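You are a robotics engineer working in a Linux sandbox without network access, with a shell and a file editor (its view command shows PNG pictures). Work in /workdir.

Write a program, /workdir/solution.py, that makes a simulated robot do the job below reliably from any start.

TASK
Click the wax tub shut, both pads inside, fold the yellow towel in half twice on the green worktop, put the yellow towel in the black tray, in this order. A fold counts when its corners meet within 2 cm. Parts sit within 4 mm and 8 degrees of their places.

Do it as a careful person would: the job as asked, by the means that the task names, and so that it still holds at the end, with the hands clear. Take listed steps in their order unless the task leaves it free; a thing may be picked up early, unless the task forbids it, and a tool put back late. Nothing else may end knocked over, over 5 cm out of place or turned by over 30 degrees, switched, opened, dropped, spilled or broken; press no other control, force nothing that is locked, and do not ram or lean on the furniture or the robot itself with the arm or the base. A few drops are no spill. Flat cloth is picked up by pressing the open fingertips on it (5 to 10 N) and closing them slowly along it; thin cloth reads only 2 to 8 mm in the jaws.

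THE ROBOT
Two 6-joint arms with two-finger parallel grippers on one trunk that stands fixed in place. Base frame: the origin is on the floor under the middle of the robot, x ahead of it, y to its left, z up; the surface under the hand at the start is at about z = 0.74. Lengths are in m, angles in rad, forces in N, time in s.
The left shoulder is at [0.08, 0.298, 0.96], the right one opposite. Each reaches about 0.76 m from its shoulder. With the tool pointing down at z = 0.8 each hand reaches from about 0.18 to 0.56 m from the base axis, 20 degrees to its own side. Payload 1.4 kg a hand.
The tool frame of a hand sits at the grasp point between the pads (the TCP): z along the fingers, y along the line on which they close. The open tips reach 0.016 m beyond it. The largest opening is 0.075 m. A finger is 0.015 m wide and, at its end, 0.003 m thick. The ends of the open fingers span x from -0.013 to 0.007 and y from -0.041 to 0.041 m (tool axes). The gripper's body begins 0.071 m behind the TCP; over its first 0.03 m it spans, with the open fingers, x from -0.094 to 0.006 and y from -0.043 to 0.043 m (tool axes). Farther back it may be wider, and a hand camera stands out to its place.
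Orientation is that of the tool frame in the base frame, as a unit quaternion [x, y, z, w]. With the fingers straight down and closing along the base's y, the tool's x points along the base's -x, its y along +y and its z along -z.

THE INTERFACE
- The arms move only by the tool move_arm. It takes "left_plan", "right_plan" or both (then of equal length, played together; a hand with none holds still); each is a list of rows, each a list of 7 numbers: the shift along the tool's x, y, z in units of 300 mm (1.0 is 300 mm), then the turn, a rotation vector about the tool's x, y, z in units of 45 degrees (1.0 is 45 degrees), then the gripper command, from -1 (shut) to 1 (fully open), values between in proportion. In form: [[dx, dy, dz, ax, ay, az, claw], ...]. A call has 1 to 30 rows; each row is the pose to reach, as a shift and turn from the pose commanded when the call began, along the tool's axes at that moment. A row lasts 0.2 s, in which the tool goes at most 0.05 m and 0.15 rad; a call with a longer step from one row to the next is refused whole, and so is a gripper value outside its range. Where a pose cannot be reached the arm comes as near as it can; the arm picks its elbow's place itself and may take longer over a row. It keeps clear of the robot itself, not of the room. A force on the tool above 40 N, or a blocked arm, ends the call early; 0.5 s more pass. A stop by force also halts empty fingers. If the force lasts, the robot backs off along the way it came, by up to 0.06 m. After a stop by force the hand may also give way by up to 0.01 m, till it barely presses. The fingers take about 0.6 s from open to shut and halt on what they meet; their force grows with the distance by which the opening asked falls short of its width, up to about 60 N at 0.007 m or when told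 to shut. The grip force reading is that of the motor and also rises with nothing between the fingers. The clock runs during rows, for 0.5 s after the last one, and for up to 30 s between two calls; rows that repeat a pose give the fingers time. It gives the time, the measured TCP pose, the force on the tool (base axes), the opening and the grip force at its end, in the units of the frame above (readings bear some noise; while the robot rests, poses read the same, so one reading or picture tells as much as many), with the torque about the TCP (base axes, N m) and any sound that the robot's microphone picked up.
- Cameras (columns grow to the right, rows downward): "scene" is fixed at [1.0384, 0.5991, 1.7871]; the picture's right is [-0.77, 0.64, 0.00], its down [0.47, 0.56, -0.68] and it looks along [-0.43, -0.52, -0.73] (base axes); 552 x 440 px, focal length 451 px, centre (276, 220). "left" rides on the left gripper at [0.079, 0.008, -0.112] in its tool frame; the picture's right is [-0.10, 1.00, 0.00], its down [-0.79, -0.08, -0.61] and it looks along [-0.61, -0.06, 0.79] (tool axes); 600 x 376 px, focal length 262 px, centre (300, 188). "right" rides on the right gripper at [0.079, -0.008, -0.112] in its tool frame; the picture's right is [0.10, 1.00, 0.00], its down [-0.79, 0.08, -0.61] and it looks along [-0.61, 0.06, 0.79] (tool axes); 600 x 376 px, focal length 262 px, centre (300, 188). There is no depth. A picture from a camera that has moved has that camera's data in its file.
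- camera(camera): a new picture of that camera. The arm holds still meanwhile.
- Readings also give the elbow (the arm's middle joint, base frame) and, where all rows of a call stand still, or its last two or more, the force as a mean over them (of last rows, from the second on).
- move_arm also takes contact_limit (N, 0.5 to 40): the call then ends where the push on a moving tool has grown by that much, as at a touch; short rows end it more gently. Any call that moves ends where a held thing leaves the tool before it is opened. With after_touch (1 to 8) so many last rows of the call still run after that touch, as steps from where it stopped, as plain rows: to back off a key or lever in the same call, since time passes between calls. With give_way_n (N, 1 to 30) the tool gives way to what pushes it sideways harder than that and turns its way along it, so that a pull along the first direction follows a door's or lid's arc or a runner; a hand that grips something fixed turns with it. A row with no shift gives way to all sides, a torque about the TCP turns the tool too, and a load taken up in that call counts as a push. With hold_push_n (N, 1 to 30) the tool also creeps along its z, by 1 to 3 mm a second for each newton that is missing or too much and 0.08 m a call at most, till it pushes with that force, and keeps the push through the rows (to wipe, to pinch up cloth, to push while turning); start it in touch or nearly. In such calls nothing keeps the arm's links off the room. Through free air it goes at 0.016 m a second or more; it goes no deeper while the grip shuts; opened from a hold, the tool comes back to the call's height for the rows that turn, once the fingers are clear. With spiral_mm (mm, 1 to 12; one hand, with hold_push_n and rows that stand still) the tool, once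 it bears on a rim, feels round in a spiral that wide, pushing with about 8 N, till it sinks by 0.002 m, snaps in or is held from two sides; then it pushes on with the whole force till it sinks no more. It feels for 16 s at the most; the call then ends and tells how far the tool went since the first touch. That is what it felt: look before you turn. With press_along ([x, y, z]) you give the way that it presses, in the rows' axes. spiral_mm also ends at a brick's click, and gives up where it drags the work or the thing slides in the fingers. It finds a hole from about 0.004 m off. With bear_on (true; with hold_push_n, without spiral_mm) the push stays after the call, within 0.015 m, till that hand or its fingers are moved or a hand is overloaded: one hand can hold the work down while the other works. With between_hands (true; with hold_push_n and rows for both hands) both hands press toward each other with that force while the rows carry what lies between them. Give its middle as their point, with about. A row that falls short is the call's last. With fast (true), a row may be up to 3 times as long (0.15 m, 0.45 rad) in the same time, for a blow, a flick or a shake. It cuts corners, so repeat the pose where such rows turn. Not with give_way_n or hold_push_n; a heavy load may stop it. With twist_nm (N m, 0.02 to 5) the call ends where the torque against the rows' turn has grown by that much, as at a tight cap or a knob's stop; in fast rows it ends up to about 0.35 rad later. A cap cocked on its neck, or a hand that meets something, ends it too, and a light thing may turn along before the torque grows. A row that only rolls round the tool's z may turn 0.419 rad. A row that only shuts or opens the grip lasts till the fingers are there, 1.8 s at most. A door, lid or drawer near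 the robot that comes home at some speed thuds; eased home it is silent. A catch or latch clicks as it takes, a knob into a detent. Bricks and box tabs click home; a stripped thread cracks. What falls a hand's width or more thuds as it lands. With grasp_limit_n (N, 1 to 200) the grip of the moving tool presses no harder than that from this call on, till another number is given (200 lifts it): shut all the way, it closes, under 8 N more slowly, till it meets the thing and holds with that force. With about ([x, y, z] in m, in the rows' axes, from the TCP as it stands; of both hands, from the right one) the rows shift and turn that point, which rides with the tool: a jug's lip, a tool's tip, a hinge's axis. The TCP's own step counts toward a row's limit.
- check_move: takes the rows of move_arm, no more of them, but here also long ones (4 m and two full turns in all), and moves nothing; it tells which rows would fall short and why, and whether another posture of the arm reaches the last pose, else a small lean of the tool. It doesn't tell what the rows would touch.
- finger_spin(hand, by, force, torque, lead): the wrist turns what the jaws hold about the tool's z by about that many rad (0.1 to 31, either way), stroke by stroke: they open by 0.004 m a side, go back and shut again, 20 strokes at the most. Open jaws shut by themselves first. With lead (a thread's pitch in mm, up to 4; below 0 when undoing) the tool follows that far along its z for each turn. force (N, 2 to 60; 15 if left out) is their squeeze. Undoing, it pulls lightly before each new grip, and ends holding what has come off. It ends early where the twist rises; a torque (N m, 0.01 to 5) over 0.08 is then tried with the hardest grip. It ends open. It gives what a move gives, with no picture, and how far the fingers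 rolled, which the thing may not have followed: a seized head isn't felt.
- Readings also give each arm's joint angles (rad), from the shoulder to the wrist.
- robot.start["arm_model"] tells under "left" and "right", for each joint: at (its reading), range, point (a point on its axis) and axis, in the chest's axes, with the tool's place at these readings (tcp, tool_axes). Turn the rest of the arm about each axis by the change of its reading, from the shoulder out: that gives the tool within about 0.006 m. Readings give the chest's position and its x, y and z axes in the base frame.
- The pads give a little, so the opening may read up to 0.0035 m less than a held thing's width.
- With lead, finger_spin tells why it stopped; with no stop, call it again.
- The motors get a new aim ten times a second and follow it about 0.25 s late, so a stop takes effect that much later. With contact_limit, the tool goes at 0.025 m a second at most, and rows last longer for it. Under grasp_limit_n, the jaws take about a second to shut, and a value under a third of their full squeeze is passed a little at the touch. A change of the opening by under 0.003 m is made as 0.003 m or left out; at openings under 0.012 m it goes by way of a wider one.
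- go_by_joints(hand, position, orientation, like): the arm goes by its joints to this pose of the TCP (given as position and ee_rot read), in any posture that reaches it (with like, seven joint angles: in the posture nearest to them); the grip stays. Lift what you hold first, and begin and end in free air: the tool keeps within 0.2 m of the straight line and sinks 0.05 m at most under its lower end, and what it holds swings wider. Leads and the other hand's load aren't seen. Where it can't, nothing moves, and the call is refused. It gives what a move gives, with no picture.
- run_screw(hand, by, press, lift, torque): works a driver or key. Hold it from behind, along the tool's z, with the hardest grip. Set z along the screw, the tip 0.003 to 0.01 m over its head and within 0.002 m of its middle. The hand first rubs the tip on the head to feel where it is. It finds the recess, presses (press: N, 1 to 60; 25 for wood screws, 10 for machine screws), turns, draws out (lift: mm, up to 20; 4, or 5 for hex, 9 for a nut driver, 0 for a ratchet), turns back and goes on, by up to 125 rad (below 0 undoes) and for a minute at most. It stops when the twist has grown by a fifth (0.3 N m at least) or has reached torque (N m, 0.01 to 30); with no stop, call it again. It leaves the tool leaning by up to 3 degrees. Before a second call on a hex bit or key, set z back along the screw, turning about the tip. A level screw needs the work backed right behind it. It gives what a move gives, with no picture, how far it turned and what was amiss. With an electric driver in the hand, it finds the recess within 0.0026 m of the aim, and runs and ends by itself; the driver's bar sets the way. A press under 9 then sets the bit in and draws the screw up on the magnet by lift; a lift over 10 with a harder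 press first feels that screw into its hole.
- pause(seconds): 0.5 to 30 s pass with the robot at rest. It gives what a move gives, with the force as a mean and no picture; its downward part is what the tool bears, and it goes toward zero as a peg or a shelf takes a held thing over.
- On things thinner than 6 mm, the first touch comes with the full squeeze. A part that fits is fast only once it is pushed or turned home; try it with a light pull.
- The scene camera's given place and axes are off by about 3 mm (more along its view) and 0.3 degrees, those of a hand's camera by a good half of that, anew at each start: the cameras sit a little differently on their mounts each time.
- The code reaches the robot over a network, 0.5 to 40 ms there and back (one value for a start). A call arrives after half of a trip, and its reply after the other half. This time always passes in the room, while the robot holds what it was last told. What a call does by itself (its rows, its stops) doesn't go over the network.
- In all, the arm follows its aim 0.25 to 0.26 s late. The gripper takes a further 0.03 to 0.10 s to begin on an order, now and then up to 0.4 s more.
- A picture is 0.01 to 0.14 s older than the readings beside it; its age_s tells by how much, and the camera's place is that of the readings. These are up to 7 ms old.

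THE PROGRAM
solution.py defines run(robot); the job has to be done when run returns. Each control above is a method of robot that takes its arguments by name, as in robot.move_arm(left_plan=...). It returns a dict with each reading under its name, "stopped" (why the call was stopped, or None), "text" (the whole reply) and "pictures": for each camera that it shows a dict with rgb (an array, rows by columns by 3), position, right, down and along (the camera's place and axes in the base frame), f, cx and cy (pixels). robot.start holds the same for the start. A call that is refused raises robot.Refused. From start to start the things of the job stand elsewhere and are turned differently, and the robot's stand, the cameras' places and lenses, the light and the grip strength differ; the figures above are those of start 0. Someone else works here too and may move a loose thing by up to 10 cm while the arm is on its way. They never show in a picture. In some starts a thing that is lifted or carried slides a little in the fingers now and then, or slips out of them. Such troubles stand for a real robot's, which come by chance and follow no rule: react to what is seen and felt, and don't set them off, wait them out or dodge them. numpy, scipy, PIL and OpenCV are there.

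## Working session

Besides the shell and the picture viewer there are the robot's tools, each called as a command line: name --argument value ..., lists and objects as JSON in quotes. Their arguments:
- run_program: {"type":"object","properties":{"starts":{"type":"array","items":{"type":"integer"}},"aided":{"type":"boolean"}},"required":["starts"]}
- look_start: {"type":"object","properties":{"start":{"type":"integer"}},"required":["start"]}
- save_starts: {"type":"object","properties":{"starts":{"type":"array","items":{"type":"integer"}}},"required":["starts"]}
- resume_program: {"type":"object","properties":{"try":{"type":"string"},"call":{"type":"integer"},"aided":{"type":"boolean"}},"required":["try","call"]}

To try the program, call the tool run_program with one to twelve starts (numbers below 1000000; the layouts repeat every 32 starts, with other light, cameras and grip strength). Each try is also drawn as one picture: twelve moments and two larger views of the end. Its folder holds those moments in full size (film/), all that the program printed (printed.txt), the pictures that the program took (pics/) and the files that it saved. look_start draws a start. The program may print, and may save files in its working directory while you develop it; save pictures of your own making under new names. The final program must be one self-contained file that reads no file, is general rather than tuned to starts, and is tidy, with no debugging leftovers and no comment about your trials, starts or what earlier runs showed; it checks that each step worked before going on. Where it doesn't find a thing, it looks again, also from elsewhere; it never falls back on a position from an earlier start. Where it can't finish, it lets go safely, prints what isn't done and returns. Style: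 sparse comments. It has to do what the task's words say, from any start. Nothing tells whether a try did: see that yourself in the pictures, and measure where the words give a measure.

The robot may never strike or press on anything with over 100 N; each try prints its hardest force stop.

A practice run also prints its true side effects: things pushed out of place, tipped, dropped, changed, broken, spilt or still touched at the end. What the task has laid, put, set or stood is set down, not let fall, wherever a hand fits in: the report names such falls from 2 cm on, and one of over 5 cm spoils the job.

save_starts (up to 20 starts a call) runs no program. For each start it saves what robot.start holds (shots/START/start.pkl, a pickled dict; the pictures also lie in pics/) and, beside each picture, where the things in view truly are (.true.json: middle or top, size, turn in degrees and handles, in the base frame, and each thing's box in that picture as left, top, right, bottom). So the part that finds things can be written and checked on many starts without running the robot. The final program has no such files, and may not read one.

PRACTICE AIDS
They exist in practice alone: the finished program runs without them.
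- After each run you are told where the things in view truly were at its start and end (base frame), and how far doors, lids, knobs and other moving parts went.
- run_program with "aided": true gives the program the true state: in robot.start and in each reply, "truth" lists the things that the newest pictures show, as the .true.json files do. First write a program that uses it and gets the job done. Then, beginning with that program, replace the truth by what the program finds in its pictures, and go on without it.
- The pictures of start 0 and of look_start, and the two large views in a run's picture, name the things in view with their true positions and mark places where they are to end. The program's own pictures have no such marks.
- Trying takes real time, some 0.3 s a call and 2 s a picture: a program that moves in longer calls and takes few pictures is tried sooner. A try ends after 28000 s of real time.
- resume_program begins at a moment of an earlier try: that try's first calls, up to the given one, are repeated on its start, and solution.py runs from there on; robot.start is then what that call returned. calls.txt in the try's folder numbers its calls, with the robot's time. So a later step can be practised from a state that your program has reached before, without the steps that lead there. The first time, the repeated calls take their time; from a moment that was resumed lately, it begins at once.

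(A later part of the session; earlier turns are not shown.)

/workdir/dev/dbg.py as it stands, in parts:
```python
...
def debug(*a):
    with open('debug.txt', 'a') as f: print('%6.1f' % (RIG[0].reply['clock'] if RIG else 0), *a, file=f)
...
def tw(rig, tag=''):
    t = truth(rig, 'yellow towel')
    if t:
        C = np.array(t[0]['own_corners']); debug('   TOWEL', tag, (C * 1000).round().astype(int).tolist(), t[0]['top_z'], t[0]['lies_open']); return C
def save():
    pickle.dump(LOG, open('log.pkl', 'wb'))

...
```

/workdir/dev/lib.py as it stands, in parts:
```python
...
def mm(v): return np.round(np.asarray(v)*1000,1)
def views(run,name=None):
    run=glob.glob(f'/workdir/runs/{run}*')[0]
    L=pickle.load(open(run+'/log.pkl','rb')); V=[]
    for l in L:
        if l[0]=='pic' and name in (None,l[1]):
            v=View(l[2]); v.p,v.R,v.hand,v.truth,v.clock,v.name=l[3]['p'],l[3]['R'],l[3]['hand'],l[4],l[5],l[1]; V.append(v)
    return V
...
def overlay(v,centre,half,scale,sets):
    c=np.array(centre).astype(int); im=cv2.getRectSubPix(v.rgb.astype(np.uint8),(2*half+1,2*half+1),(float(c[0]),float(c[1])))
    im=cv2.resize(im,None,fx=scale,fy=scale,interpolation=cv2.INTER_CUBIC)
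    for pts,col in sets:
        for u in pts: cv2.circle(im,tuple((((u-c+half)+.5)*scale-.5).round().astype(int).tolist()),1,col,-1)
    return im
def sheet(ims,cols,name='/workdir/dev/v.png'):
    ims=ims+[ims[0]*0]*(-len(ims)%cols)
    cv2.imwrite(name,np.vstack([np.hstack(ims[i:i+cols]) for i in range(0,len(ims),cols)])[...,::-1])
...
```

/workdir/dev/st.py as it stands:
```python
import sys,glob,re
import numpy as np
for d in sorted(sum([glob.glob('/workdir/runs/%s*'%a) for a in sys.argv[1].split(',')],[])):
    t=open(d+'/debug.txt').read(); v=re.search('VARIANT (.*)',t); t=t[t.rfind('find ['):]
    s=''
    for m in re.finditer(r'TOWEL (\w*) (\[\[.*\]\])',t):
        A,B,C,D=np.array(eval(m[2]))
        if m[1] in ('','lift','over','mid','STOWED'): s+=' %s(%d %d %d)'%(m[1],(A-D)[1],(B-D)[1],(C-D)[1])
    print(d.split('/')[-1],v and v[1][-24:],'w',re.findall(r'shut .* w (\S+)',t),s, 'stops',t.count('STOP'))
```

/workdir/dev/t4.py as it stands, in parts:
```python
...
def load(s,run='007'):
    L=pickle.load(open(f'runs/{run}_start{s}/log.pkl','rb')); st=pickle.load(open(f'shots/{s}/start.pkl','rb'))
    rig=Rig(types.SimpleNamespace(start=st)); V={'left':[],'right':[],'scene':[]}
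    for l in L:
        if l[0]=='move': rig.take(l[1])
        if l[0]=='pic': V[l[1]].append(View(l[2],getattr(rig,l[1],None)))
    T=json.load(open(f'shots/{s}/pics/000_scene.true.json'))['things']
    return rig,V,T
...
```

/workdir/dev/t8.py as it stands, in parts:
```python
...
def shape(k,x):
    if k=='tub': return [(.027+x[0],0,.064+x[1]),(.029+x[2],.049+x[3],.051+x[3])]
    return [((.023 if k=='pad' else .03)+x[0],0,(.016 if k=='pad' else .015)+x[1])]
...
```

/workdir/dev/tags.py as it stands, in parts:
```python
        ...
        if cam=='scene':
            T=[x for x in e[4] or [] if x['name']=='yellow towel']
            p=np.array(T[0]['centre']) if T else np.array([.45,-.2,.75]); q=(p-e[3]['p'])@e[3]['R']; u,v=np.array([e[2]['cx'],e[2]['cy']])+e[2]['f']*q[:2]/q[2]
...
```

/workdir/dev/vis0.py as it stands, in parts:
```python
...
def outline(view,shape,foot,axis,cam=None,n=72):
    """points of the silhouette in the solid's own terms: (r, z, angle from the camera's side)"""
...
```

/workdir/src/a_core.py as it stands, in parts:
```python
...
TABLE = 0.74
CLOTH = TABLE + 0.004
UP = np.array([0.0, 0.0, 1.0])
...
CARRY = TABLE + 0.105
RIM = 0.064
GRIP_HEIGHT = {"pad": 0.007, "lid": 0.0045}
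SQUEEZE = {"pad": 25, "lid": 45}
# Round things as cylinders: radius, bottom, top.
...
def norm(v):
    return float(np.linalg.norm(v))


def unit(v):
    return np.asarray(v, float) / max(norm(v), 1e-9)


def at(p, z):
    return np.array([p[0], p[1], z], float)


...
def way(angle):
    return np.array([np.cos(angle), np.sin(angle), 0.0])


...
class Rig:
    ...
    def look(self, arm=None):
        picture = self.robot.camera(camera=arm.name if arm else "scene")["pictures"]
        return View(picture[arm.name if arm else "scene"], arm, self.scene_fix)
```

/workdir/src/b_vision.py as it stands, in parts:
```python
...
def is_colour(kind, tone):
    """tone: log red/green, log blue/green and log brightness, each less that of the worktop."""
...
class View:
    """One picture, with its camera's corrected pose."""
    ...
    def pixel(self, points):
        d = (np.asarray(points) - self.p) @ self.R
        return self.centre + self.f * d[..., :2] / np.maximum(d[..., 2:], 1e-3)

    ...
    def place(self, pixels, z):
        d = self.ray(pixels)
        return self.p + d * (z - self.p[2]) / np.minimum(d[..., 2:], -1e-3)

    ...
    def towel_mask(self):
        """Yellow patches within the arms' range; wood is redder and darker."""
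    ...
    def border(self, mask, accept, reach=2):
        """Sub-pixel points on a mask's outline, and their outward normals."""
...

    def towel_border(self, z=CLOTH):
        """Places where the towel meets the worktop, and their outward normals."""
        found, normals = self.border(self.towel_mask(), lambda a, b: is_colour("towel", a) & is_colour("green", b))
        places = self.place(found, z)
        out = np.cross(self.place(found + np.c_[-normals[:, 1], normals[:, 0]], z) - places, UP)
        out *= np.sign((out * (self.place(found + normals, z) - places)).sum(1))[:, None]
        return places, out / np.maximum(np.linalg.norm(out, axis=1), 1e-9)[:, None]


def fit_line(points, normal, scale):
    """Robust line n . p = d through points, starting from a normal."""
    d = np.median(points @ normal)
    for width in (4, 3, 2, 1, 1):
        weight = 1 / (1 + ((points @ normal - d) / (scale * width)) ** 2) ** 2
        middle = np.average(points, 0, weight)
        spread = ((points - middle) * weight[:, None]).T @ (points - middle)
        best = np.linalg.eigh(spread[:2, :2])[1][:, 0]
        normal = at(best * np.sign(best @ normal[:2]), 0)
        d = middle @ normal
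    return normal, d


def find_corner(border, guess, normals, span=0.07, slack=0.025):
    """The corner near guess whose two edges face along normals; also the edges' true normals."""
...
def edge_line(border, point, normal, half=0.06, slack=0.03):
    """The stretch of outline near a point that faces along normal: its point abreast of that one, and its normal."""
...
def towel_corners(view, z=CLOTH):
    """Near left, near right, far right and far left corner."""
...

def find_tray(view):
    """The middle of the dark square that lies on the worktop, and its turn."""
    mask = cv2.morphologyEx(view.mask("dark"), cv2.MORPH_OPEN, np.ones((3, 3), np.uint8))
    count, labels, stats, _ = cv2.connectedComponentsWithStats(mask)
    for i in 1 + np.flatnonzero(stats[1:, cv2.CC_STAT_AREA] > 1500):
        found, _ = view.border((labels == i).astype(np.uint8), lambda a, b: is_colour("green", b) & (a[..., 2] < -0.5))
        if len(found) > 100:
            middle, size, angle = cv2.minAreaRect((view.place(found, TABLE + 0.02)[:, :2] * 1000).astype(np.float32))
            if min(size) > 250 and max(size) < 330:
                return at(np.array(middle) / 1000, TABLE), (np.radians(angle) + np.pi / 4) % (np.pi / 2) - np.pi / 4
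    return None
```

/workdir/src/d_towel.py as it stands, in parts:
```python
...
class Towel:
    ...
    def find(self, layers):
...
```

```bash
cd /workdir && python3 dev/cr.py 034 'FOLD1|FOLD2|STOWED'; python3 dev/st.py 034
```

```text
== 034_start0
   0.0 VARIANT
   FOLD1 max 17 A-D [-8 4 4] B-C [ 7 15 12] top 0.758 w4.6/4.3 l6@140 r10@140 l5@136 r5@133
   FOLD2 max 10 A[-7 4 3] B[-2 7 7] C[-8 -1 18] D@[503 -29 744] top 0.772 pitch0 w7.8 r9@140 lean-11
  STOWED max 13 A[-2 -2 5] B[4 1 9] C[ 4 -12 18] D@[ 546 -334 747] top 0.775 w12.2
== 034_start10
   0.0 VARIANT
   FOLD1 max 16 A-D [-2 -1 6] B-C [ 9 13 10] top 0.758 w4.0/6.5 l-1@140 r-2@140
   FOLD2 max 15 A[-3 -1 6] B[1 8 6] C[-6 -5 18] D@[511 -79 743] top 0.774 pitch0 w7.2 r3@140 lean-11
  STOWED max 16 A[-2 -2 6] B[1 9 6] C[ 2 -7 18] D@[ 453 -387 747] top 0.772 w13.0
== 034_start11
   0.0 VARIANT
   19.0 AGAIN the towel isn't where it was seen
== 034_start13
   0.0 VARIANT
   FOLD1 max 14 A-D [-7 -2 6] B-C [ 6 13 13] top 0.758 w3.3/6.4 l-3@140 r19@140 l-2@142 r2@127
   FOLD2 max 26 A[-8 -1 6] B[ 6 21 0] C[ 3 14 14] D@[506 54 743] top 0.768 pitch12 w7.3 r50@140 lean-10
  STOWED max 33 A[-4 2 5] B[12 31 0] C[13 17 13] D@[ 536 -249 747] top 0.774 w12.1
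== 034_start15
   0.0 VARIANT radius=.128,high=.09,tilt4=.2
   FOLD1 max  9 A-D [ 0 1 11] B-C [ 3 9 12] top 0.756 w4.2/4.4 l-1@140 r-0@140
   FOLD2 max 11 A[1 1 5] B[7 8 6] C[ 4 0 18] D@[516 -93 743] top 0.775 pitch0 w8.6 r16@128 lean-10
  STOWED max 16 A[ 4 -2 5] B[12 5 2] C[14 -7 15] D@[ 445 -444 747] top 0.777 w13.7
== 034_start17
   0.0 VARIANT
   FOLD1 max 14 A-D [-13 -5 9] B-C [-4 13 12] top 0.759 w4.8/6.5 l6@140 r30@140 l8@136 r16@120 l3@131 r8@109
   FOLD2 max 17 A[-12 -3 5] B[-5 -1 6] C[ 0 -15 16] D@[501 21 744] top 0.773 pitch4 w7.3 r23@140 lean-11
  STOWED max 23 A[-9 -2 6] B[ 2 -6 5] C[ 6 -20 16] D@[ 559 -292 747] top 0.78 w13.9
== 034_start2
   0.0 VARIANT
   FOLD1 max 14 A-D [-4 -2 6] B-C [ 8 12 13] top 0.758 w3.6/7.3 l-2@140 r-0@140
   FOLD2 max 15 A[-5 -2 6] B[-5 13 0] C[-10 3 18] D@[511 -26 743] top 0.775 pitch0 w7.8 r12@140 lean-11
  STOWED max 16 A[-3 1 5] B[ 1 16 0] C[ 2 4 16] D@[ 549 -341 747] top 0.777 w13.4
== 034_start23
   0.0 VARIANT
   FOLD1 max  9 A-D [ 5 -4 5] B-C [-6 7 11] top 0.759 w2.7/3.4 l-5@140 r10@140 l-4@144 r12@133 l-10@146 r11@124 l-11@153 r10@117 l-11@161 r10@110
   FOLD2 max 28 A[ 6 -4 4] B[15 5 4] C[ 24 -15 13] D@[518 43 744] top 0.772 pitch8 w8.0 r19@140 lean-9
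  STOWED max 40 A[ 8 -4 3] B[21 -3 1] C[ 28 -28 10] D@[ 486 -278 748] top 0.775 w13.3
== 034_start27
   0.0 VARIANT
   FOLD1 max 11 A-D [-3 4 8] B-C [ 0 11 10] top 0.755 w4.7/6.2 l2@140 r0@140
   FOLD2 max 26 A[-2 4 5] B[-2 26 0] C[ 1 18 14] D@[522 -97 743] top 0.77 pitch0 w8.6 r37@140 lean-11
  STOWED max 27 A[ 2 -5 5] B[11 20 0] C[12 10 13] D@[ 502 -448 747] top 0.776 w14.1
== 034_start28
   0.0 VARIANT
   FOLD1 max 12 A-D [-4 -4 6] B-C [ 0 12 6] top 0.758 w2.8/2.3 l6@140 r-3@140
   FOLD2 max 12 A[-4 -3 6] B[-6 4 10] C[-2 -7 18] D@[537 -58 743] top 0.771 pitch4 w7.6 r17@140 lean-11
  STOWED max 17 A[-3 2 5] B[ 1 8 10] C[ 5 -9 18] D@[ 499 -381 747] top 0.774 w11.5
== 034_start6
   0.0 VARIANT radius=.128,high=.09,tilt4=.2
   FOLD1 max 13 A-D [-2 3 9] B-C [ 4 12 13] top 0.758 w3.8/2.4 l-7@140 r6@140 l-5@145 r3@136
   FOLD2 max 11 A[-1 2 5] B[ 5 10 2] C[ 3 6 17] D@[555 -27 743] top 0.774 pitch4 w6.9 r28@128 lean-10
  STOWED max 18 A[1 3 5] B[12 13 0] C[13 6 14] D@[ 593 -348 747] top 0.776 w13.4
== 034_start7
   0.0 VARIANT
   FOLD1 max  9 A-D [-5 -1 6] B-C [-5 8 15] top 0.76 w4.5/4.2 l1@140 r1@140
   FOLD2 max 93 A[-5 -2 6] B[-10 26 0] C[ -4 -67 36] D@[517 -91 743] top 0.789 pitch0 w7.7 r38@140 lean-11
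  STOWED max 40 A[-4 4 4] B[-1 40 0] C[ 3 25 10] D@[ 554 -455 747] top 0.775 w13.0
034_start0  w ['12.2']  (4 7 -1) lift(5 8 0) over(-1 0 -7) mid(-2 1 -8) STOWED(-2 1 -12) stops 0
034_start10  w ['13.0']  (-1 8 -5) lift(-1 8 -4) over(-2 4 -4) mid(-1 10 -4) STOWED(-2 9 -7) stops 0
034_start11  w []  (-50 -391 -353) stops 0
034_start13  w ['12.1']  (-1 21 14) lift(0 24 15) over(-1 12 7) mid(2 30 18) STOWED(2 31 17) stops 0
034_start15 s=.128,high=.09,tilt4=.2 w ['13.7']  (1 8 0) lift(1 8 0) over(-6 0 -14) mid(-2 4 -7) STOWED(-2 5 -7) stops 0
034_start17  w ['13.9']  (-3 -1 -15) lift(-3 -2 -15) over(-4 -8 -21) mid(-2 -5 -19) STOWED(-2 -6 -20) stops 0
034_start2  w ['13.4']  (-2 13 3) lift(-2 13 3) over(0 7 4) mid(2 16 6) STOWED(1 16 4) stops 0
034_start23  w ['13.3']  (-4 5 -15) lift(-4 5 -15) over(-4 -1 -24) mid(-5 -5 -31) STOWED(-4 -3 -28) stops 0
034_start27  w ['14.1']  (4 26 18) lift(4 25 17) over(-8 10 2) mid(-6 20 9) STOWED(-5 20 10) stops 0
034_start28  w ['11.5']  (-3 4 -7) lift(-2 5 -6) over(0 5 -5) mid(2 7 -9) STOWED(2 8 -9) stops 1
034_start6 s=.128,high=.09,tilt4=.2 w ['13.4']  (2 10 6) lift(2 10 6) over(-2 5 -4) mid(3 13 9) STOWED(3 13 6) stops 1
034_start7  w ['13.0']  (-2 26 -68) lift(-1 27 -70) over(-2 17 9) mid(5 42 27) STOWED(4 40 25) stops 0
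```

```bash
cd /workdir && cat > dev/ov.py <<'E'
import sys,glob,re
import numpy as np
rows=[]
for d in sorted(sum([glob.glob('/workdir/runs/%s*'%a) for a in sys.argv[1].split(',')],[])):
    t=open(d+'/debug.txt').read(); t=t[t.find(' pitch '):]
    f=re.search(r'TOWEL FOLD2 (\[\[.*\]\])',t)
    if not f: continue
    t=t[:f.end()]
    m=re.findall(r'overhang right (\S+) radius (\S+) far \[(.*?)\] fold \[(.*?)\] skew (\S+)',t)
    if not m: continue
    m=m[-1]; far,fold=[np.array(x.split(),float) for x in m[2:4]]
    L=np.array(eval(re.findall(r'TOWEL laid (\[\[.*\]\])',t)[-1])); F=np.array(eval(f[1]))
    tip=np.array(re.findall(r'laid \| r tip \[(.*?)\]',t)[-1].split(),float)
    left=(far-fold)*[1,1,0]; left/=np.linalg.norm(left); D=L[3]
    rows.append(((F[1]-F[0])@left,'%s e_in %3.0f e_out %3.0f | over %5s r %s far-D %3.0f A-D %3.0f fold-D %4.0f tip-D %3.0f z %.0f skew %s %s'%(d.split('/')[-1],(F[1]-F[0])@left,(F[2]-F[3])@left,m[0],m[1],(far-D)@left,(L[0]-D)@left,(fold-D)@left,(tip-D)@left,tip[2],m[4],re.findall(r' lean (\S+)',t)[-1][:4])))
for r in sorted(rows): print(r[1])
E
python3 dev/ov.py 029,034; python3 dev/tags.py 034 open:right 400 4; cat runs/034_start11/debug.txt | cut -c1-200
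```

```text
029_start1 e_in -10 e_out -22 | over  22.5 r 140.0 far-D   1 A-D   3 fold-D -167 tip-D -37 z 763 skew 1.2 -20.
029_start19 e_in  -4 e_out -14 | over   8.1 r 140.0 far-D  -1 A-D   2 fold-D -176 tip-D -38 z 764 skew 0.7 -22.
029_start20 e_in  -1 e_out  -5 | over  29.4 r 140.0 far-D   4 A-D   6 fold-D -160 tip-D -32 z 765 skew 0.5 -20.
029_start12 e_in   0 e_out  -6 | over  19.0 r 140.0 far-D   8 A-D   4 fold-D -162 tip-D -37 z 764 skew -3.3 4.02
029_start4 e_in   0 e_out  -2 | over  11.6 r 140.0 far-D   4 A-D   2 fold-D -169 tip-D -35 z 767 skew -1.6 0.73
034_start17 e_in   1 e_out -15 | over  23.3 r 140.0 far-D  -4 A-D  -2 fold-D -171 tip-D -47 z 765 skew 0.5 -11.
029_start26 e_in   2 e_out  -1 | over   5.3 r 140.0 far-D  13 A-D   6 fold-D -163 tip-D -29 z 764 skew -1.8 2.02
034_start0 e_in   3 e_out  -1 | over   9.2 r 140.0 far-D   5 A-D   4 fold-D -169 tip-D -33 z 764 skew 3.6 -10.
029_start22 e_in   5 e_out  -0 | over  26.1 r 140.0 far-D   9 A-D   5 fold-D -157 tip-D -26 z 766 skew 2.9 -20.
034_start15 e_in   6 e_out  -1 | over  15.9 r 128.0 far-D   1 A-D   1 fold-D -170 tip-D -47 z 765 skew -2.8 -10.
034_start23 e_in   6 e_out -21 | over  19.0 r 140.0 far-D   0 A-D  -5 fold-D -169 tip-D -40 z 763 skew -4.7 -9.0
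034_start28 e_in   7 e_out  -6 | over  17.4 r 140.0 far-D   2 A-D  -2 fold-D -168 tip-D -36 z 764 skew 2.5 -11.
034_start6 e_in   7 e_out   6 | over  28.1 r 128.0 far-D   4 A-D   2 fold-D -160 tip-D -45 z 767 skew -3.7 -10.
029_start9 e_in   8 e_out   2 | over  17.4 r 140.0 far-D   4 A-D   1 fold-D -166 tip-D -37 z 765 skew 3.2 0.14
034_start10 e_in   9 e_out  -5 | over   2.9 r 140.0 far-D  -1 A-D  -1 fold-D -178 tip-D -38 z 765 skew 2.2 -10.
034_start2 e_in  15 e_out   4 | over  12.5 r 140.0 far-D  -1 A-D  -2 fold-D -174 tip-D -38 z 766 skew 2.4 -10.
034_start27 e_in  21 e_out  17 | over  36.9 r 140.0 far-D   7 A-D   5 fold-D -153 tip-D -31 z 769 skew -1.2 -10.
034_start13 e_in  23 e_out  14 | over  50.1 r 140.0 far-D   3 A-D  -1 fold-D -151 tip-D -30 z 769 skew 1.7 -10.
034_start7 e_in  28 e_out -65 | over  37.8 r 140.0 far-D  -1 A-D  -1 fold-D -161 tip-D -35 z 768 skew 2.0 -10.
   0.0 VARIANT 
   8.6 calibrated [np.int64(25), np.int64(18)] [array([ 0.2,  0.5, -0.2, -0.1,  2. ,  1.4]), array([-0.2,  0.2, -0.1, -1.2, -0.2, -2.6])] [[305.0, 122.0], [346.4, -220.0], [701.5, -179.9], [656.9, 174
  13.7 find [[303.9, 121.0], [345.2, -219.3], [701.5, -180.4], [656.4, 173.6]]
  13.7    TOWEL  [[306, 124, 744], [345, -217, 743], [700, -179, 745], [656, 174, 744]] 0.757 0.98
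  17.6 approach left [305.8 106.1 744. ] [307.4 104.  744. ]
  17.6 approach right [ 343.3 -204.4  744. ] [ 344.6 -201.6  744. ]
  19.0 approach left [307.4 104.  744. ] [308.1  94.9 744. ]
  19.0 AGAIN the towel isn't where it was seen
  19.0 end | l tip [314.4 107.5 773.4] F [ 0.  -0.4  1.2] w 35.1 g 0 | r tip [ 353.8 -203.   774. ] F [ 0.6 -0.7  0.9] w 35.1 g 0
  19.0    TOWEL end [[306, 124, 744], [345, -217, 743], [700, -179, 745], [656, 174, 744]] 0.757 0.98
```

```bash
cd /workdir && cat > dev/ov2.py <<'E'
import sys,glob,re,pickle
import numpy as np
sys.path.insert(0,'/workdir')
exec(open('/workdir/src/a_core.py').read()+open('/workdir/src/b_vision.py').read())
V=lambda s: np.array(s.split(),float)
R=[]
for d in sorted(sum([glob.glob('/workdir/runs/%s*'%a) for a in sys.argv[1].split(',')],[])):
    t=open(d+'/debug.txt').read()
    f=re.search(r'TOWEL FOLD1 (\[\[.*\]\])',t)
    if not f: continue
    t1=t[:f.end()]; F=np.array(eval(f[1])); left=unit((F[3]-F[2])*[1,1,0]); ahead=np.cross(left,UP)
    pz=[V(x)[2] for x in re.findall(r'tip \[(.*?)\]',re.findall(r'pressed \|.*',t1)[0])]
    ov=[float(re.findall(r'overhang %s (\S+)'%a,t1)[-1]) for a in ('left','right')]
    e=[(F[0]-F[3])@ahead,(F[1]-F[2])@ahead]
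    tips=[V(x) for x in re.findall(r'tip \[(.*?)\]',re.findall(r'laid \|.*',t1)[-1])]
    s='%s F1 z %s err %3.0f %3.0f e %3.0f %3.0f shift %.1f hands %.1f'%(d.split('/')[-1],np.round(pz),ov[0]-e[0],ov[1]-e[1],*e,((F[0]+F[1]-F[2]-F[3])@left)/2,((tips[0]+tips[1]-F[2]-F[3])@left)/2)
    R+=[(1,pz[i],ov[i]-e[i]) for i in (0,1)]
    f2=re.search(r'TOWEL FOLD2 (\[\[.*\]\])',t)
    if f2:
        t2=t[f.end():f2.end()]; G=np.array(eval(f2[1])); z=V(re.findall(r'pressed \| r tip \[(.*?)\]',t2)[0])[2]; o=float(re.findall(r'overhang right (\S+)',t2)[-1])
        s+=' | F2 z %.0f err %.0f'%(z,o-(G[1]-G[0])@left); R.append((2,z,o-(G[1]-G[0])@left))
    print(s)
R=np.array(R)
for k in (1,2):
    r=R[R[:,0]==k]; c=np.polyfit(r[:,1]-744,r[:,2],1); print(k,c,r[:,2].std(),(r[:,2]-np.polyval(c,r[:,1]-744)).std())
E
python3 dev/ov2.py 029,034
```

```text
029_start1 F1 z [746. 740.] err   8   1 e  -7   6 shift 8.6 hands 8.7 | F2 z 741 err 32
029_start12 F1 z [746. 742.] err   9  -5 e  -7   3 shift 7.2 hands 7.5 | F2 z 741 err 19
029_start19 F1 z [744. 744.] err   4  -1 e  -1  -1 shift 6.2 hands 7.0 | F2 z 744 err 12
029_start20 F1 z [748. 742.] err  11   5 e  -5  -1 shift 7.9 hands 6.6 | F2 z 741 err 30
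029_start22 F1 z [747. 742.] err   4  -1 e  -5   8 shift 8.4 hands 8.3 | F2 z 744 err 21
029_start26 F1 z [748. 742.] err   9  -3 e  -6   2 shift 8.9 hands 7.9 | F2 z 742 err 3
029_start4 F1 z [744. 746.] err   6 -10 e  -2   5 shift 9.4 hands 7.4 | F2 z 747 err 11
029_start9 F1 z [742. 741.] err  13   1 e  -7   7 shift 7.6 hands 9.4 | F2 z 741 err 9
034_start0 F1 z [747. 738.] err  12  -3 e  -8   8 shift 9.5 hands 7.5 | F2 z 739 err 7
034_start10 F1 z [745. 743.] err   1 -12 e  -2  10 shift 5.8 hands 3.0 | F2 z 744 err -6
034_start13 F1 z [747. 740.] err   5  -4 e  -7   6 shift 5.5 hands 5.7 | F2 z 741 err 28
034_start15 F1 z [746. 740.] err  -1  -5 e   0   4 shift 4.7 hands 3.2 | F2 z 741 err 10
034_start17 F1 z [744. 740.] err  17  11 e -13  -3 shift 4.7 hands 7.0 | F2 z 740 err 22
034_start2 F1 z [748. 742.] err   2 -10 e  -4   9 shift 4.8 hands 2.6 | F2 z 742 err -2
034_start23 F1 z [744. 740.] err -15  14 e   4  -4 shift 1.6 hands 8.7 | F2 z 741 err 12
034_start27 F1 z [747. 743.] err   4  -2 e  -2   2 shift 7.6 hands 6.5 | F2 z 744 err 15
034_start28 F1 z [746. 741.] err  11  -6 e  -5   3 shift 4.4 hands 3.3 | F2 z 741 err 10
034_start6 F1 z [746. 742.] err  -3  -2 e  -2   6 shift 7.3 hands 5.9 | F2 z 743 err 21
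034_start7 F1 z [745. 742.] err   6   5 e  -5  -4 shift 4.3 hands 7.3 | F2 z 744 err 9
1 [0.67233917 2.15378479] 7.4927819471662405 7.278634206131265
2 [-0.80924764 12.32712647] 9.986565139063602 9.860219120888964
```

```bash
cd /workdir && cat dev/lib.py | head -30; cat > dev/ov3.py <<'E'
import sys,glob,re,pickle
import numpy as np
exec(open('/workdir/src/a_core.py').read()+open('/workdir/src/b_vision.py').read())
from PIL import Image, ImageDraw
def mk(e):
    v=View(e[2]); v.p,v.R=e[3]['p'],e[3]['R']; return v
R=[];ims=[]
for d in sorted(sum([glob.glob('/workdir/runs/%s*'%a) for a in sys.argv[1].split(',')],[])):
    t=open(d+'/debug.txt').read(); f2=re.search(r'TOWEL FOLD2 (\[\[.*\]\])',t)
    if not f2 or 'back=.055' in t: continue
    G=np.array(eval(f2[1]))/1e3; t=t[:f2.end()]; T=float(re.findall(r' *(\S+) laid \|',t)[-1]); L=pickle.load(open(d+'/log.pkl','rb'))
    pics={e[1]:e for e in L if e[0]=='pic' and abs(e[5]-T)<.3}
    m=re.findall(r'far \[(.*?)\] fold \[(.*?)\]',t)[-1]; far,fold=[np.array(x.split(),float)/1e3 for x in m]; left=unit((far-fold)*[1,1,0]); ahead=np.cross(left,UP)
    row=[(G[1]-G[0])@left*1e3,(G[2]-G[3])@left*1e3]
    for cam in ('scene','right'):
        v=mk(pics[cam]); c=find_corner(v.towel_border(TABLE+.008),far+ahead*.082,[left,ahead],0.08,0.02)
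        for back in (0.025,0.06,0.1,0.14):
            e=edge_line(v.towel_border(TABLE+.017),at(fold+ahead*(.082-back),TABLE+.017),-left,0.022,0.04)
            if e:
                s=v.p-e[0]; sp=e[0]+left*.017*(np.hypot(s@left,s[2])/s[2]-1)
            row.append((356-2e3*((c[0] if c else far)-sp)@left) if e else np.nan)
    R.append(row); print(d.split('/')[-1],np.round(row))
    v=mk(pics['scene']); u,w=v.pixel((far+fold)/2); ims.append(Image.fromarray(pics['scene'][2]['rgb']).crop((int(u-64),int(w-50),int(u+64),int(w+40))).resize((320,225),Image.BICUBIC)); ImageDraw.Draw(ims[-1]).text((3,3),d[-11:]+' e %.0f'%row[0],fill=(255,0,255))
R=np.array(R); print(np.nanmean(R[:,2:]-R[:,:1],0).round(1),np.nanstd(R[:,2:]-R[:,:1],0).round(1))
c=Image.new('RGB',(1600,225*((len(ims)+4)//5)))
for k,i in enumerate(ims): c.paste(i,((k%5)*320,(k//5)*225))
c.save('/workdir/dev/v.png')
E
python3 dev/ov3.py 029,034
```

```text
import pickle,sys,json,time,types,glob
exec(open('/workdir/src/a_core.py').read()); exec(open('/workdir/src/b_vision.py').read())
np.set_printoptions(precision=1,suppress=True,linewidth=220)
KN={'wax tub':'tub','wax pad':'pad','tub lid':'lid'}
def mm(v): return np.round(np.asarray(v)*1000,1)
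def views(run,name=None):
    run=glob.glob(f'/workdir/runs/{run}*')[0]
    L=pickle.load(open(run+'/log.pkl','rb')); V=[]
    for l in L:
        if l[0]=='pic' and name in (None,l[1]):
            v=View(l[2]); v.p,v.R,v.hand,v.truth,v.clock,v.name=l[3]['p'],l[3]['R'],l[3]['hand'],l[4],l[5],l[1]; V.append(v)
    return V
def feet(v,kind): return [np.r_[t['centre'][:2],t['foot_top_z'][0]] for t in v.truth if KN.get(t['name'])==kind]
def overlay(v,centre,half,scale,sets):
    c=np.array(centre).astype(int); im=cv2.getRectSubPix(v.rgb.astype(np.uint8),(2*half+1,2*half+1),(float(c[0]),float(c[1])))
    im=cv2.resize(im,None,fx=scale,fy=scale,interpolation=cv2.INTER_CUBIC)
    for pts,col in sets:
        for u in pts: cv2.circle(im,tuple((((u-c+half)+.5)*scale-.5).round().astype(int).tolist()),1,col,-1)
    return im
def sheet(ims,cols,name='/workdir/dev/v.png'):
    ims=ims+[ims[0]*0]*(-len(ims)%cols)
    cv2.imwrite(name,np.vstack([np.hstack(ims[i:i+cols]) for i in range(0,len(ims),cols)])[...,::-1])
def rings(v,kind,foot,frame=np.eye(3)):
    ring=np.array([way(a) for a in np.linspace(0,2*np.pi,60)])
    return v.pixel(foot+np.vstack([ring*r+UP*z for r,lo,hi in SHAPES[kind] for z in (lo,hi)])@frame.T)
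029_start1 [-10. -22. -18. -20. -22. -19.  23.  21.  12.  22.]
029_start19 [ -4. -14.  nan  -3.   1.  nan   5.   7.   6.   6.]
029_start26 [  2.  -1. -49. -46. -41. -35.  -1.   3.   2.  nan]
029_start9 [ 8.  2.  2.  1.  1.  2. 18. 18. 14. nan]
034_start0 [ 3. -1.  8.  9.  8. nan 13. 11.  4.  4.]
034_start10 [ 9. -5. nan nan nan nan  4.  2. -1.  0.]
034_start13 [23. 14. 20. nan nan nan 47. 50. 47. 45.]
034_start15 [ 6. -1.  7. 14. 19. 23.  9. 12. 15. 21.]
034_start17 [  1. -15.  -7.  -7.  -9.  -9.  27.  23.  18.  22.]
034_start2 [15.  4. 11. 12. 14. 15. 15. 12.  9.  8.]
034_start23 [  6. -21. -13.  -7.   4.  14.  12.  15.  18.  25.]
034_start27 [21. 17. 13. 17. 23. 28. 29. 33. 37. 39.]
034_start28 [ 7. -6. 10. nan nan nan 17. 18. 15. 10.]
034_start6 [ 7.  6. nan nan nan nan 19. 23. 29. 33.]
034_start7 [ 28. -65.  25.  nan  nan  nan  39.  38.  34.  32.]
[-8.4 -7.8 -5.1 -3.8 10.  10.9  9.  11.9] [14.4 15.  14.5 15.6 10.   9.8  9.6 12.2]
```

View /workdir/dev/v.png

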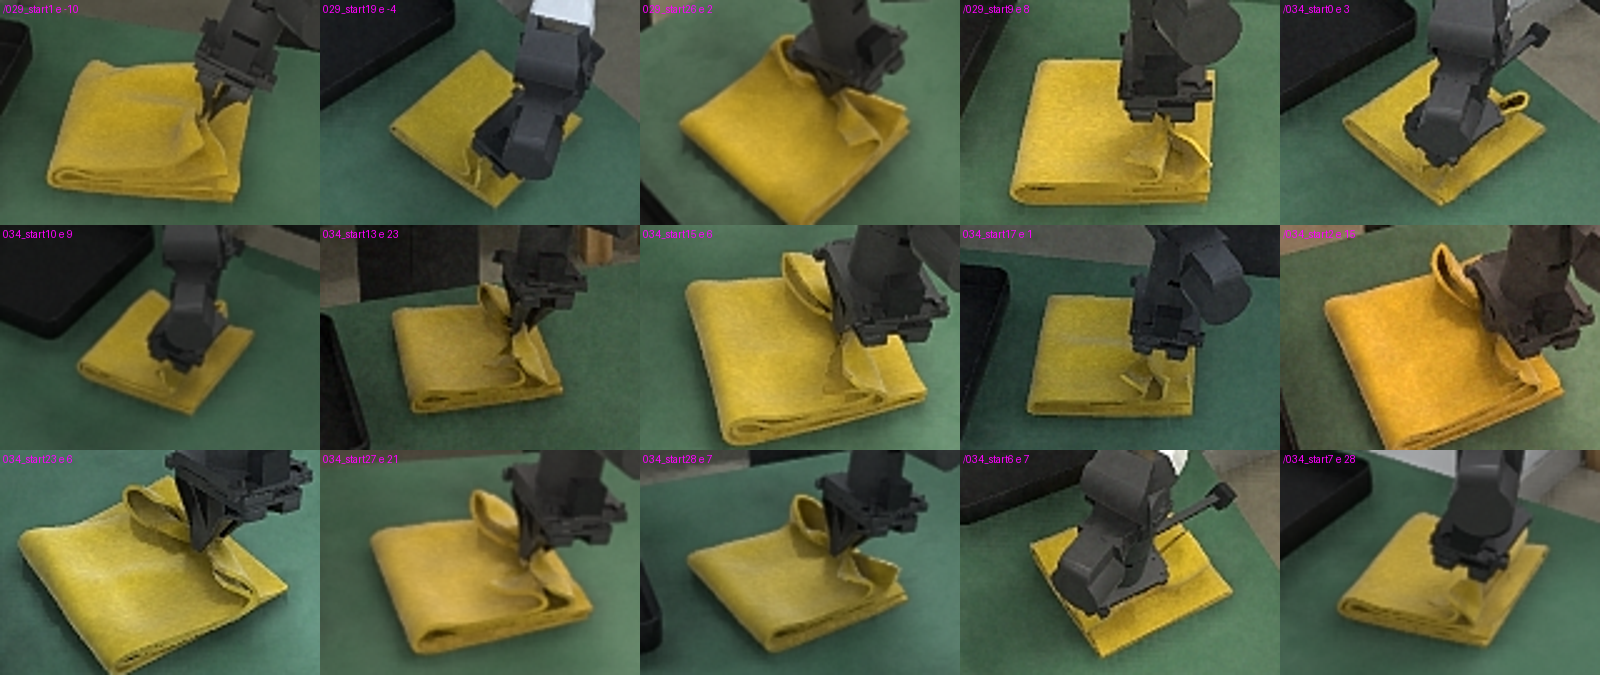

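```bash
cd /workdir && cat > dev/t1.py <<'E'
exec(open('/workdir/dev/lib.py').read())
V=views('034_start11','left'); ims=[]
for v in V[-3:-1]:
    P,_=v.towel_border(); im=v.rgb.astype(np.uint8).copy()
    for u in v.pixel(P): cv2.circle(im,tuple(u.round().astype(int).tolist()),1,(255,0,255),-1)
    ims.append(im)
v=[v for v in views('029_start26','scene')][3]; print(v.clock)
P,_=v.towel_border(TABLE+.017); ims.append(cv2.resize(overlay(v,v.pixel([.43,0,.75]),70,4,[(v.pixel(P),(255,0,255))]),(376,376)))
cv2.imwrite('/workdir/dev/v.png',np.hstack(ims)[...,::-1]); print([round(v.clock,1) for v in views('029_start26','scene')], v.green)
E
python3 dev/t1.py; grep "laid |" runs/029_start26/debug.txt | cut -c1-20
```

```text
97.4
[13.7, 62.9, 85.7, 97.4, 126.2, 128.8, 130.5, 132.3, 134.4] [-0.3 -0.2  4.9]
  48.6 laid | l tip 
  54.4 laid | l tip 
  85.7 laid | r tip 
```

View /workdir/dev/v.png

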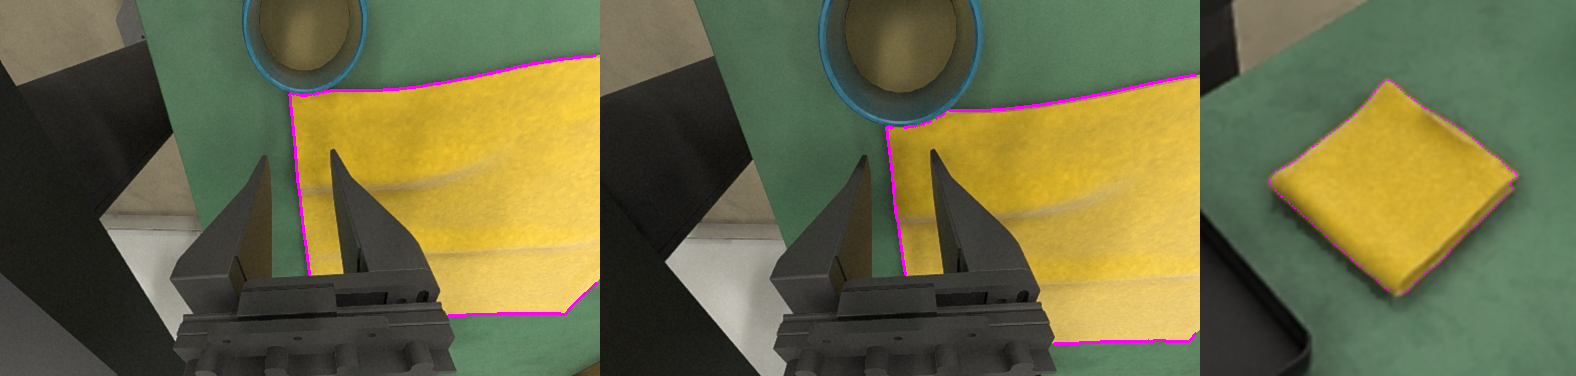

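```bash
cd /workdir && python3 - <<'E'
s=open('src/b_vision.py').read()
i=s.index('    def towel_border('); j=s.index('def fit_line(')
s=s[:i]+'''    def outline(self, mask, inside, z):
        """Places at height z where a mask's patches meet the bare worktop, and their outward normals."""
        found, normals = self.border(mask, lambda a, b: inside(a) & is_colour("green", b))
        u, v = np.clip((found + 6 * normals).round().astype(int), 0, np.array(mask.shape[::-1]) - 1).T
        bare = is_colour("green", self.tone[v, u])
        found, normals = found[bare], normals[bare]
        places = self.place(found, z)
        out = np.cross(self.place(found + np.c_[-normals[:, 1], normals[:, 0]], z) - places, UP)
        out *= np.sign((out * (self.place(found + normals, z) - places)).sum(1))[:, None]
        return places, out / np.maximum(np.linalg.norm(out, axis=1), 1e-9)[:, None]

    def towel_border(self, z=CLOTH):
        return self.outline(self.towel_mask(), lambda tone: is_colour("towel", tone), z)


'''+s[j:]
i=s.index('def find_tray(')
s=s[:i]+'''def find_tray(view):
    """The middle and the turn of the dark square that lies on the worktop; part of it may be hidden."""
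    mask = cv2.morphologyEx(view.mask("dark"), cv2.MORPH_OPEN, np.ones((3, 3), np.uint8))
    places, out = view.outline(mask, lambda tone: tone[..., 2] < -0.5, TABLE)
    # On the sides that face away from the camera the outline is the rim's.
    sight = view.p - places
    places = places + sight * (TRAY_RIM / sight[:, 2] * ((sight * out).sum(1) < 0))[:, None]
    near = (places[:, 0] > 0.1) & (places[:, 0] < 0.85) & (places[:, 1] > -0.85) & (places[:, 1] < 0.1)
    places, out, best = places[near], out[near], (0, None)
    for turn in np.radians(np.arange(-44, 45)):
        middle, votes = np.array([0, 0, TABLE]), 1
        for axis in (way(turn), way(turn + np.pi / 2)):
            side = np.abs(out @ axis) > 0.85
            guesses = places[side] @ axis - np.sign(out[side] @ axis) * TRAY / 2
            agree = np.exp(-((guesses[:, None] - guesses) / 0.006) ** 2)
            votes *= agree.sum(1).max(initial=0)
            if votes:
                middle = middle + axis * np.average(guesses, weights=agree[agree.sum(1).argmax()])
        if votes > best[0]:
            best = (votes, (middle, turn))
    pixels = TRAY * view.f / norm(best[1][0] - view.p) if best[0] else 1
    return best[1] if best[0] > 0.1 * pixels ** 2 else None
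'''
open('src/b_vision.py','w').write(s)
s=open('src/a_core.py').read()
s=s.replace("RIM = 0.064\n","RIM = 0.064\nTRAY, TRAY_RIM = 0.26, 0.04\n")
open('src/a_core.py','w').write(s)
E
cat > dev/t2.py <<'E'
exec(open('/workdir/dev/lib.py').read())
import time
E=[]
for s in range(32):
    st=pickle.load(open(f'/workdir/shots/{s}/start.pkl','rb')); v=View(st['pictures']['scene'])
    T=json.load(open(f'/workdir/shots/{s}/pics/000_scene.true.json')); T=T if isinstance(T,list) else T['things']
    tr=[t for t in T if t['name']=='black tray'][0]; tr=np.array(tr.get('centre') or tr['top']); C=np.array([t for t in T if t['name']=='yellow towel'][0]['own_corners'])
    t0=time.time(); f=find_tray(v); c=towel_corners(v)
    E.append(np.r_[mm(f[0]-tr)[:2],np.degrees(f[1]),mm(np.abs(c-C)[:,:2].max())] if f else [np.nan]*4)
print(np.array(E).T.round(0), time.time()-t0)
for r in '034_start0 034_start10 034_start13 034_start15 034_start17 034_start2 034_start23 034_start27 034_start28 034_start6 034_start7 029_start26 029_start9 029_start1'.split():
    out=[]
    for v in views(r+'/'.replace('/',''),'scene')[1:]:
        T=[t for t in v.truth if t['name']=='black tray']
        f=find_tray(v)
        if T: tr=np.array(T[0].get('centre') or T[0]['top'])
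        out.append('None' if not f else '%.0f/%.0f'%(mm(norm((f[0]-tr)[:2])),np.degrees(f[1])))
    print(r,out)
E
sed -i "s#run=glob.glob(f'/workdir/runs/{run}\*')\[0\]#run=sorted(glob.glob(f'/workdir/runs/{run}*'))[0]#" dev/lib.py; python3 dev/t2.py
```

```text
[[  0.  -4.   7.  -3.  -9.  -4.  -6. -10. -10.  -2.  12.  10.  -6.  -5.   1.  -0.  -4.   7.   9.   7.  -7.  -5.  -2.  -6.  -8.   2.   2.  -2. -18.   6.   1.   5.]
 [  8.  -1.   1.   4.   6.   3.   3.   1.  -1.  -4.  -7.   6.   0.  -6.  -3.  -5.   0.   5.   3.   6.   6.  11.  -6.   1.  -6.  -2.  -1.   1.   1.   3.   3.   8.]
 [ -2.  -1.   0.  -1.  -1.  -1.  -1.  -1.   0.   0.   0.   1.   1.   0.   0.   0.   0.   0.   0.  -2.  -1.   0.   0.   0.   0.  -1.  -1.  -1.   0.   1.   0.   0.]
 [  7.   3.  12.   5.  14.   6.   6.  12.   9.   7.  15.  12.  11.   6.   6.   9.   5.  10.  12.  11.   8.  13.   6.   6.   7.   4.   4.  11.  20.   6.   8.  10.]] 0.027123689651489258
034_start0 ['6/1', '5/-1', '5/1', '10/-1', '9/-1', '6/0', '8/0', '5/1']
034_start10 ['6/-1', '6/0', '6/0', '6/0', '7/0', '7/0', '7/0', '7/0']
034_start13 ['9/0', '9/0', '9/0', '10/0', '9/0', '9/0', '9/0', '10/0']
034_start15 ['4/0', '4/0', '4/0', '4/0', '4/0', '4/0', '4/0', '4/0']
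034_start17 ['5/0', '5/0', '5/0', '5/0', '5/0', '5/0', '6/0', '5/0']
034_start2 ['4/0', '4/1', '4/0', '5/0', '4/0', '4/0', '4/0', '4/0']
034_start23 ['2/0', '2/0', '2/0', '2/0', '2/0', '3/1', '3/1', '2/0']
034_start27 ['6/0', '6/0', '6/0', '6/0', '6/0', '6/1', '6/1', '6/0']
034_start28 ['7/0', '7/0', '7/0', '8/0', '7/0', '7/0', '7/0', '7/0']
034_start6 ['5/-1', '5/-1', '4/-1', '5/0', '5/0', '5/0', '5/0', '5/-1']
034_start7 ['8/0', '7/1', '8/1', '9/0', '7/0', '7/0', '7/0', '7/0']
029_start26 ['3/-1', '3/-1', '3/-1', '4/0', '4/0', '4/0', '4/0', '4/0']
029_start9 ['9/0', '9/0', '9/0', '9/0', '8/1', '9/1', '8/1', '8/0']
029_start1 ['8/-1', '8/-1', '8/-1', '9/-1', '8/0', '8/0', '8/0', '8/-1']
```

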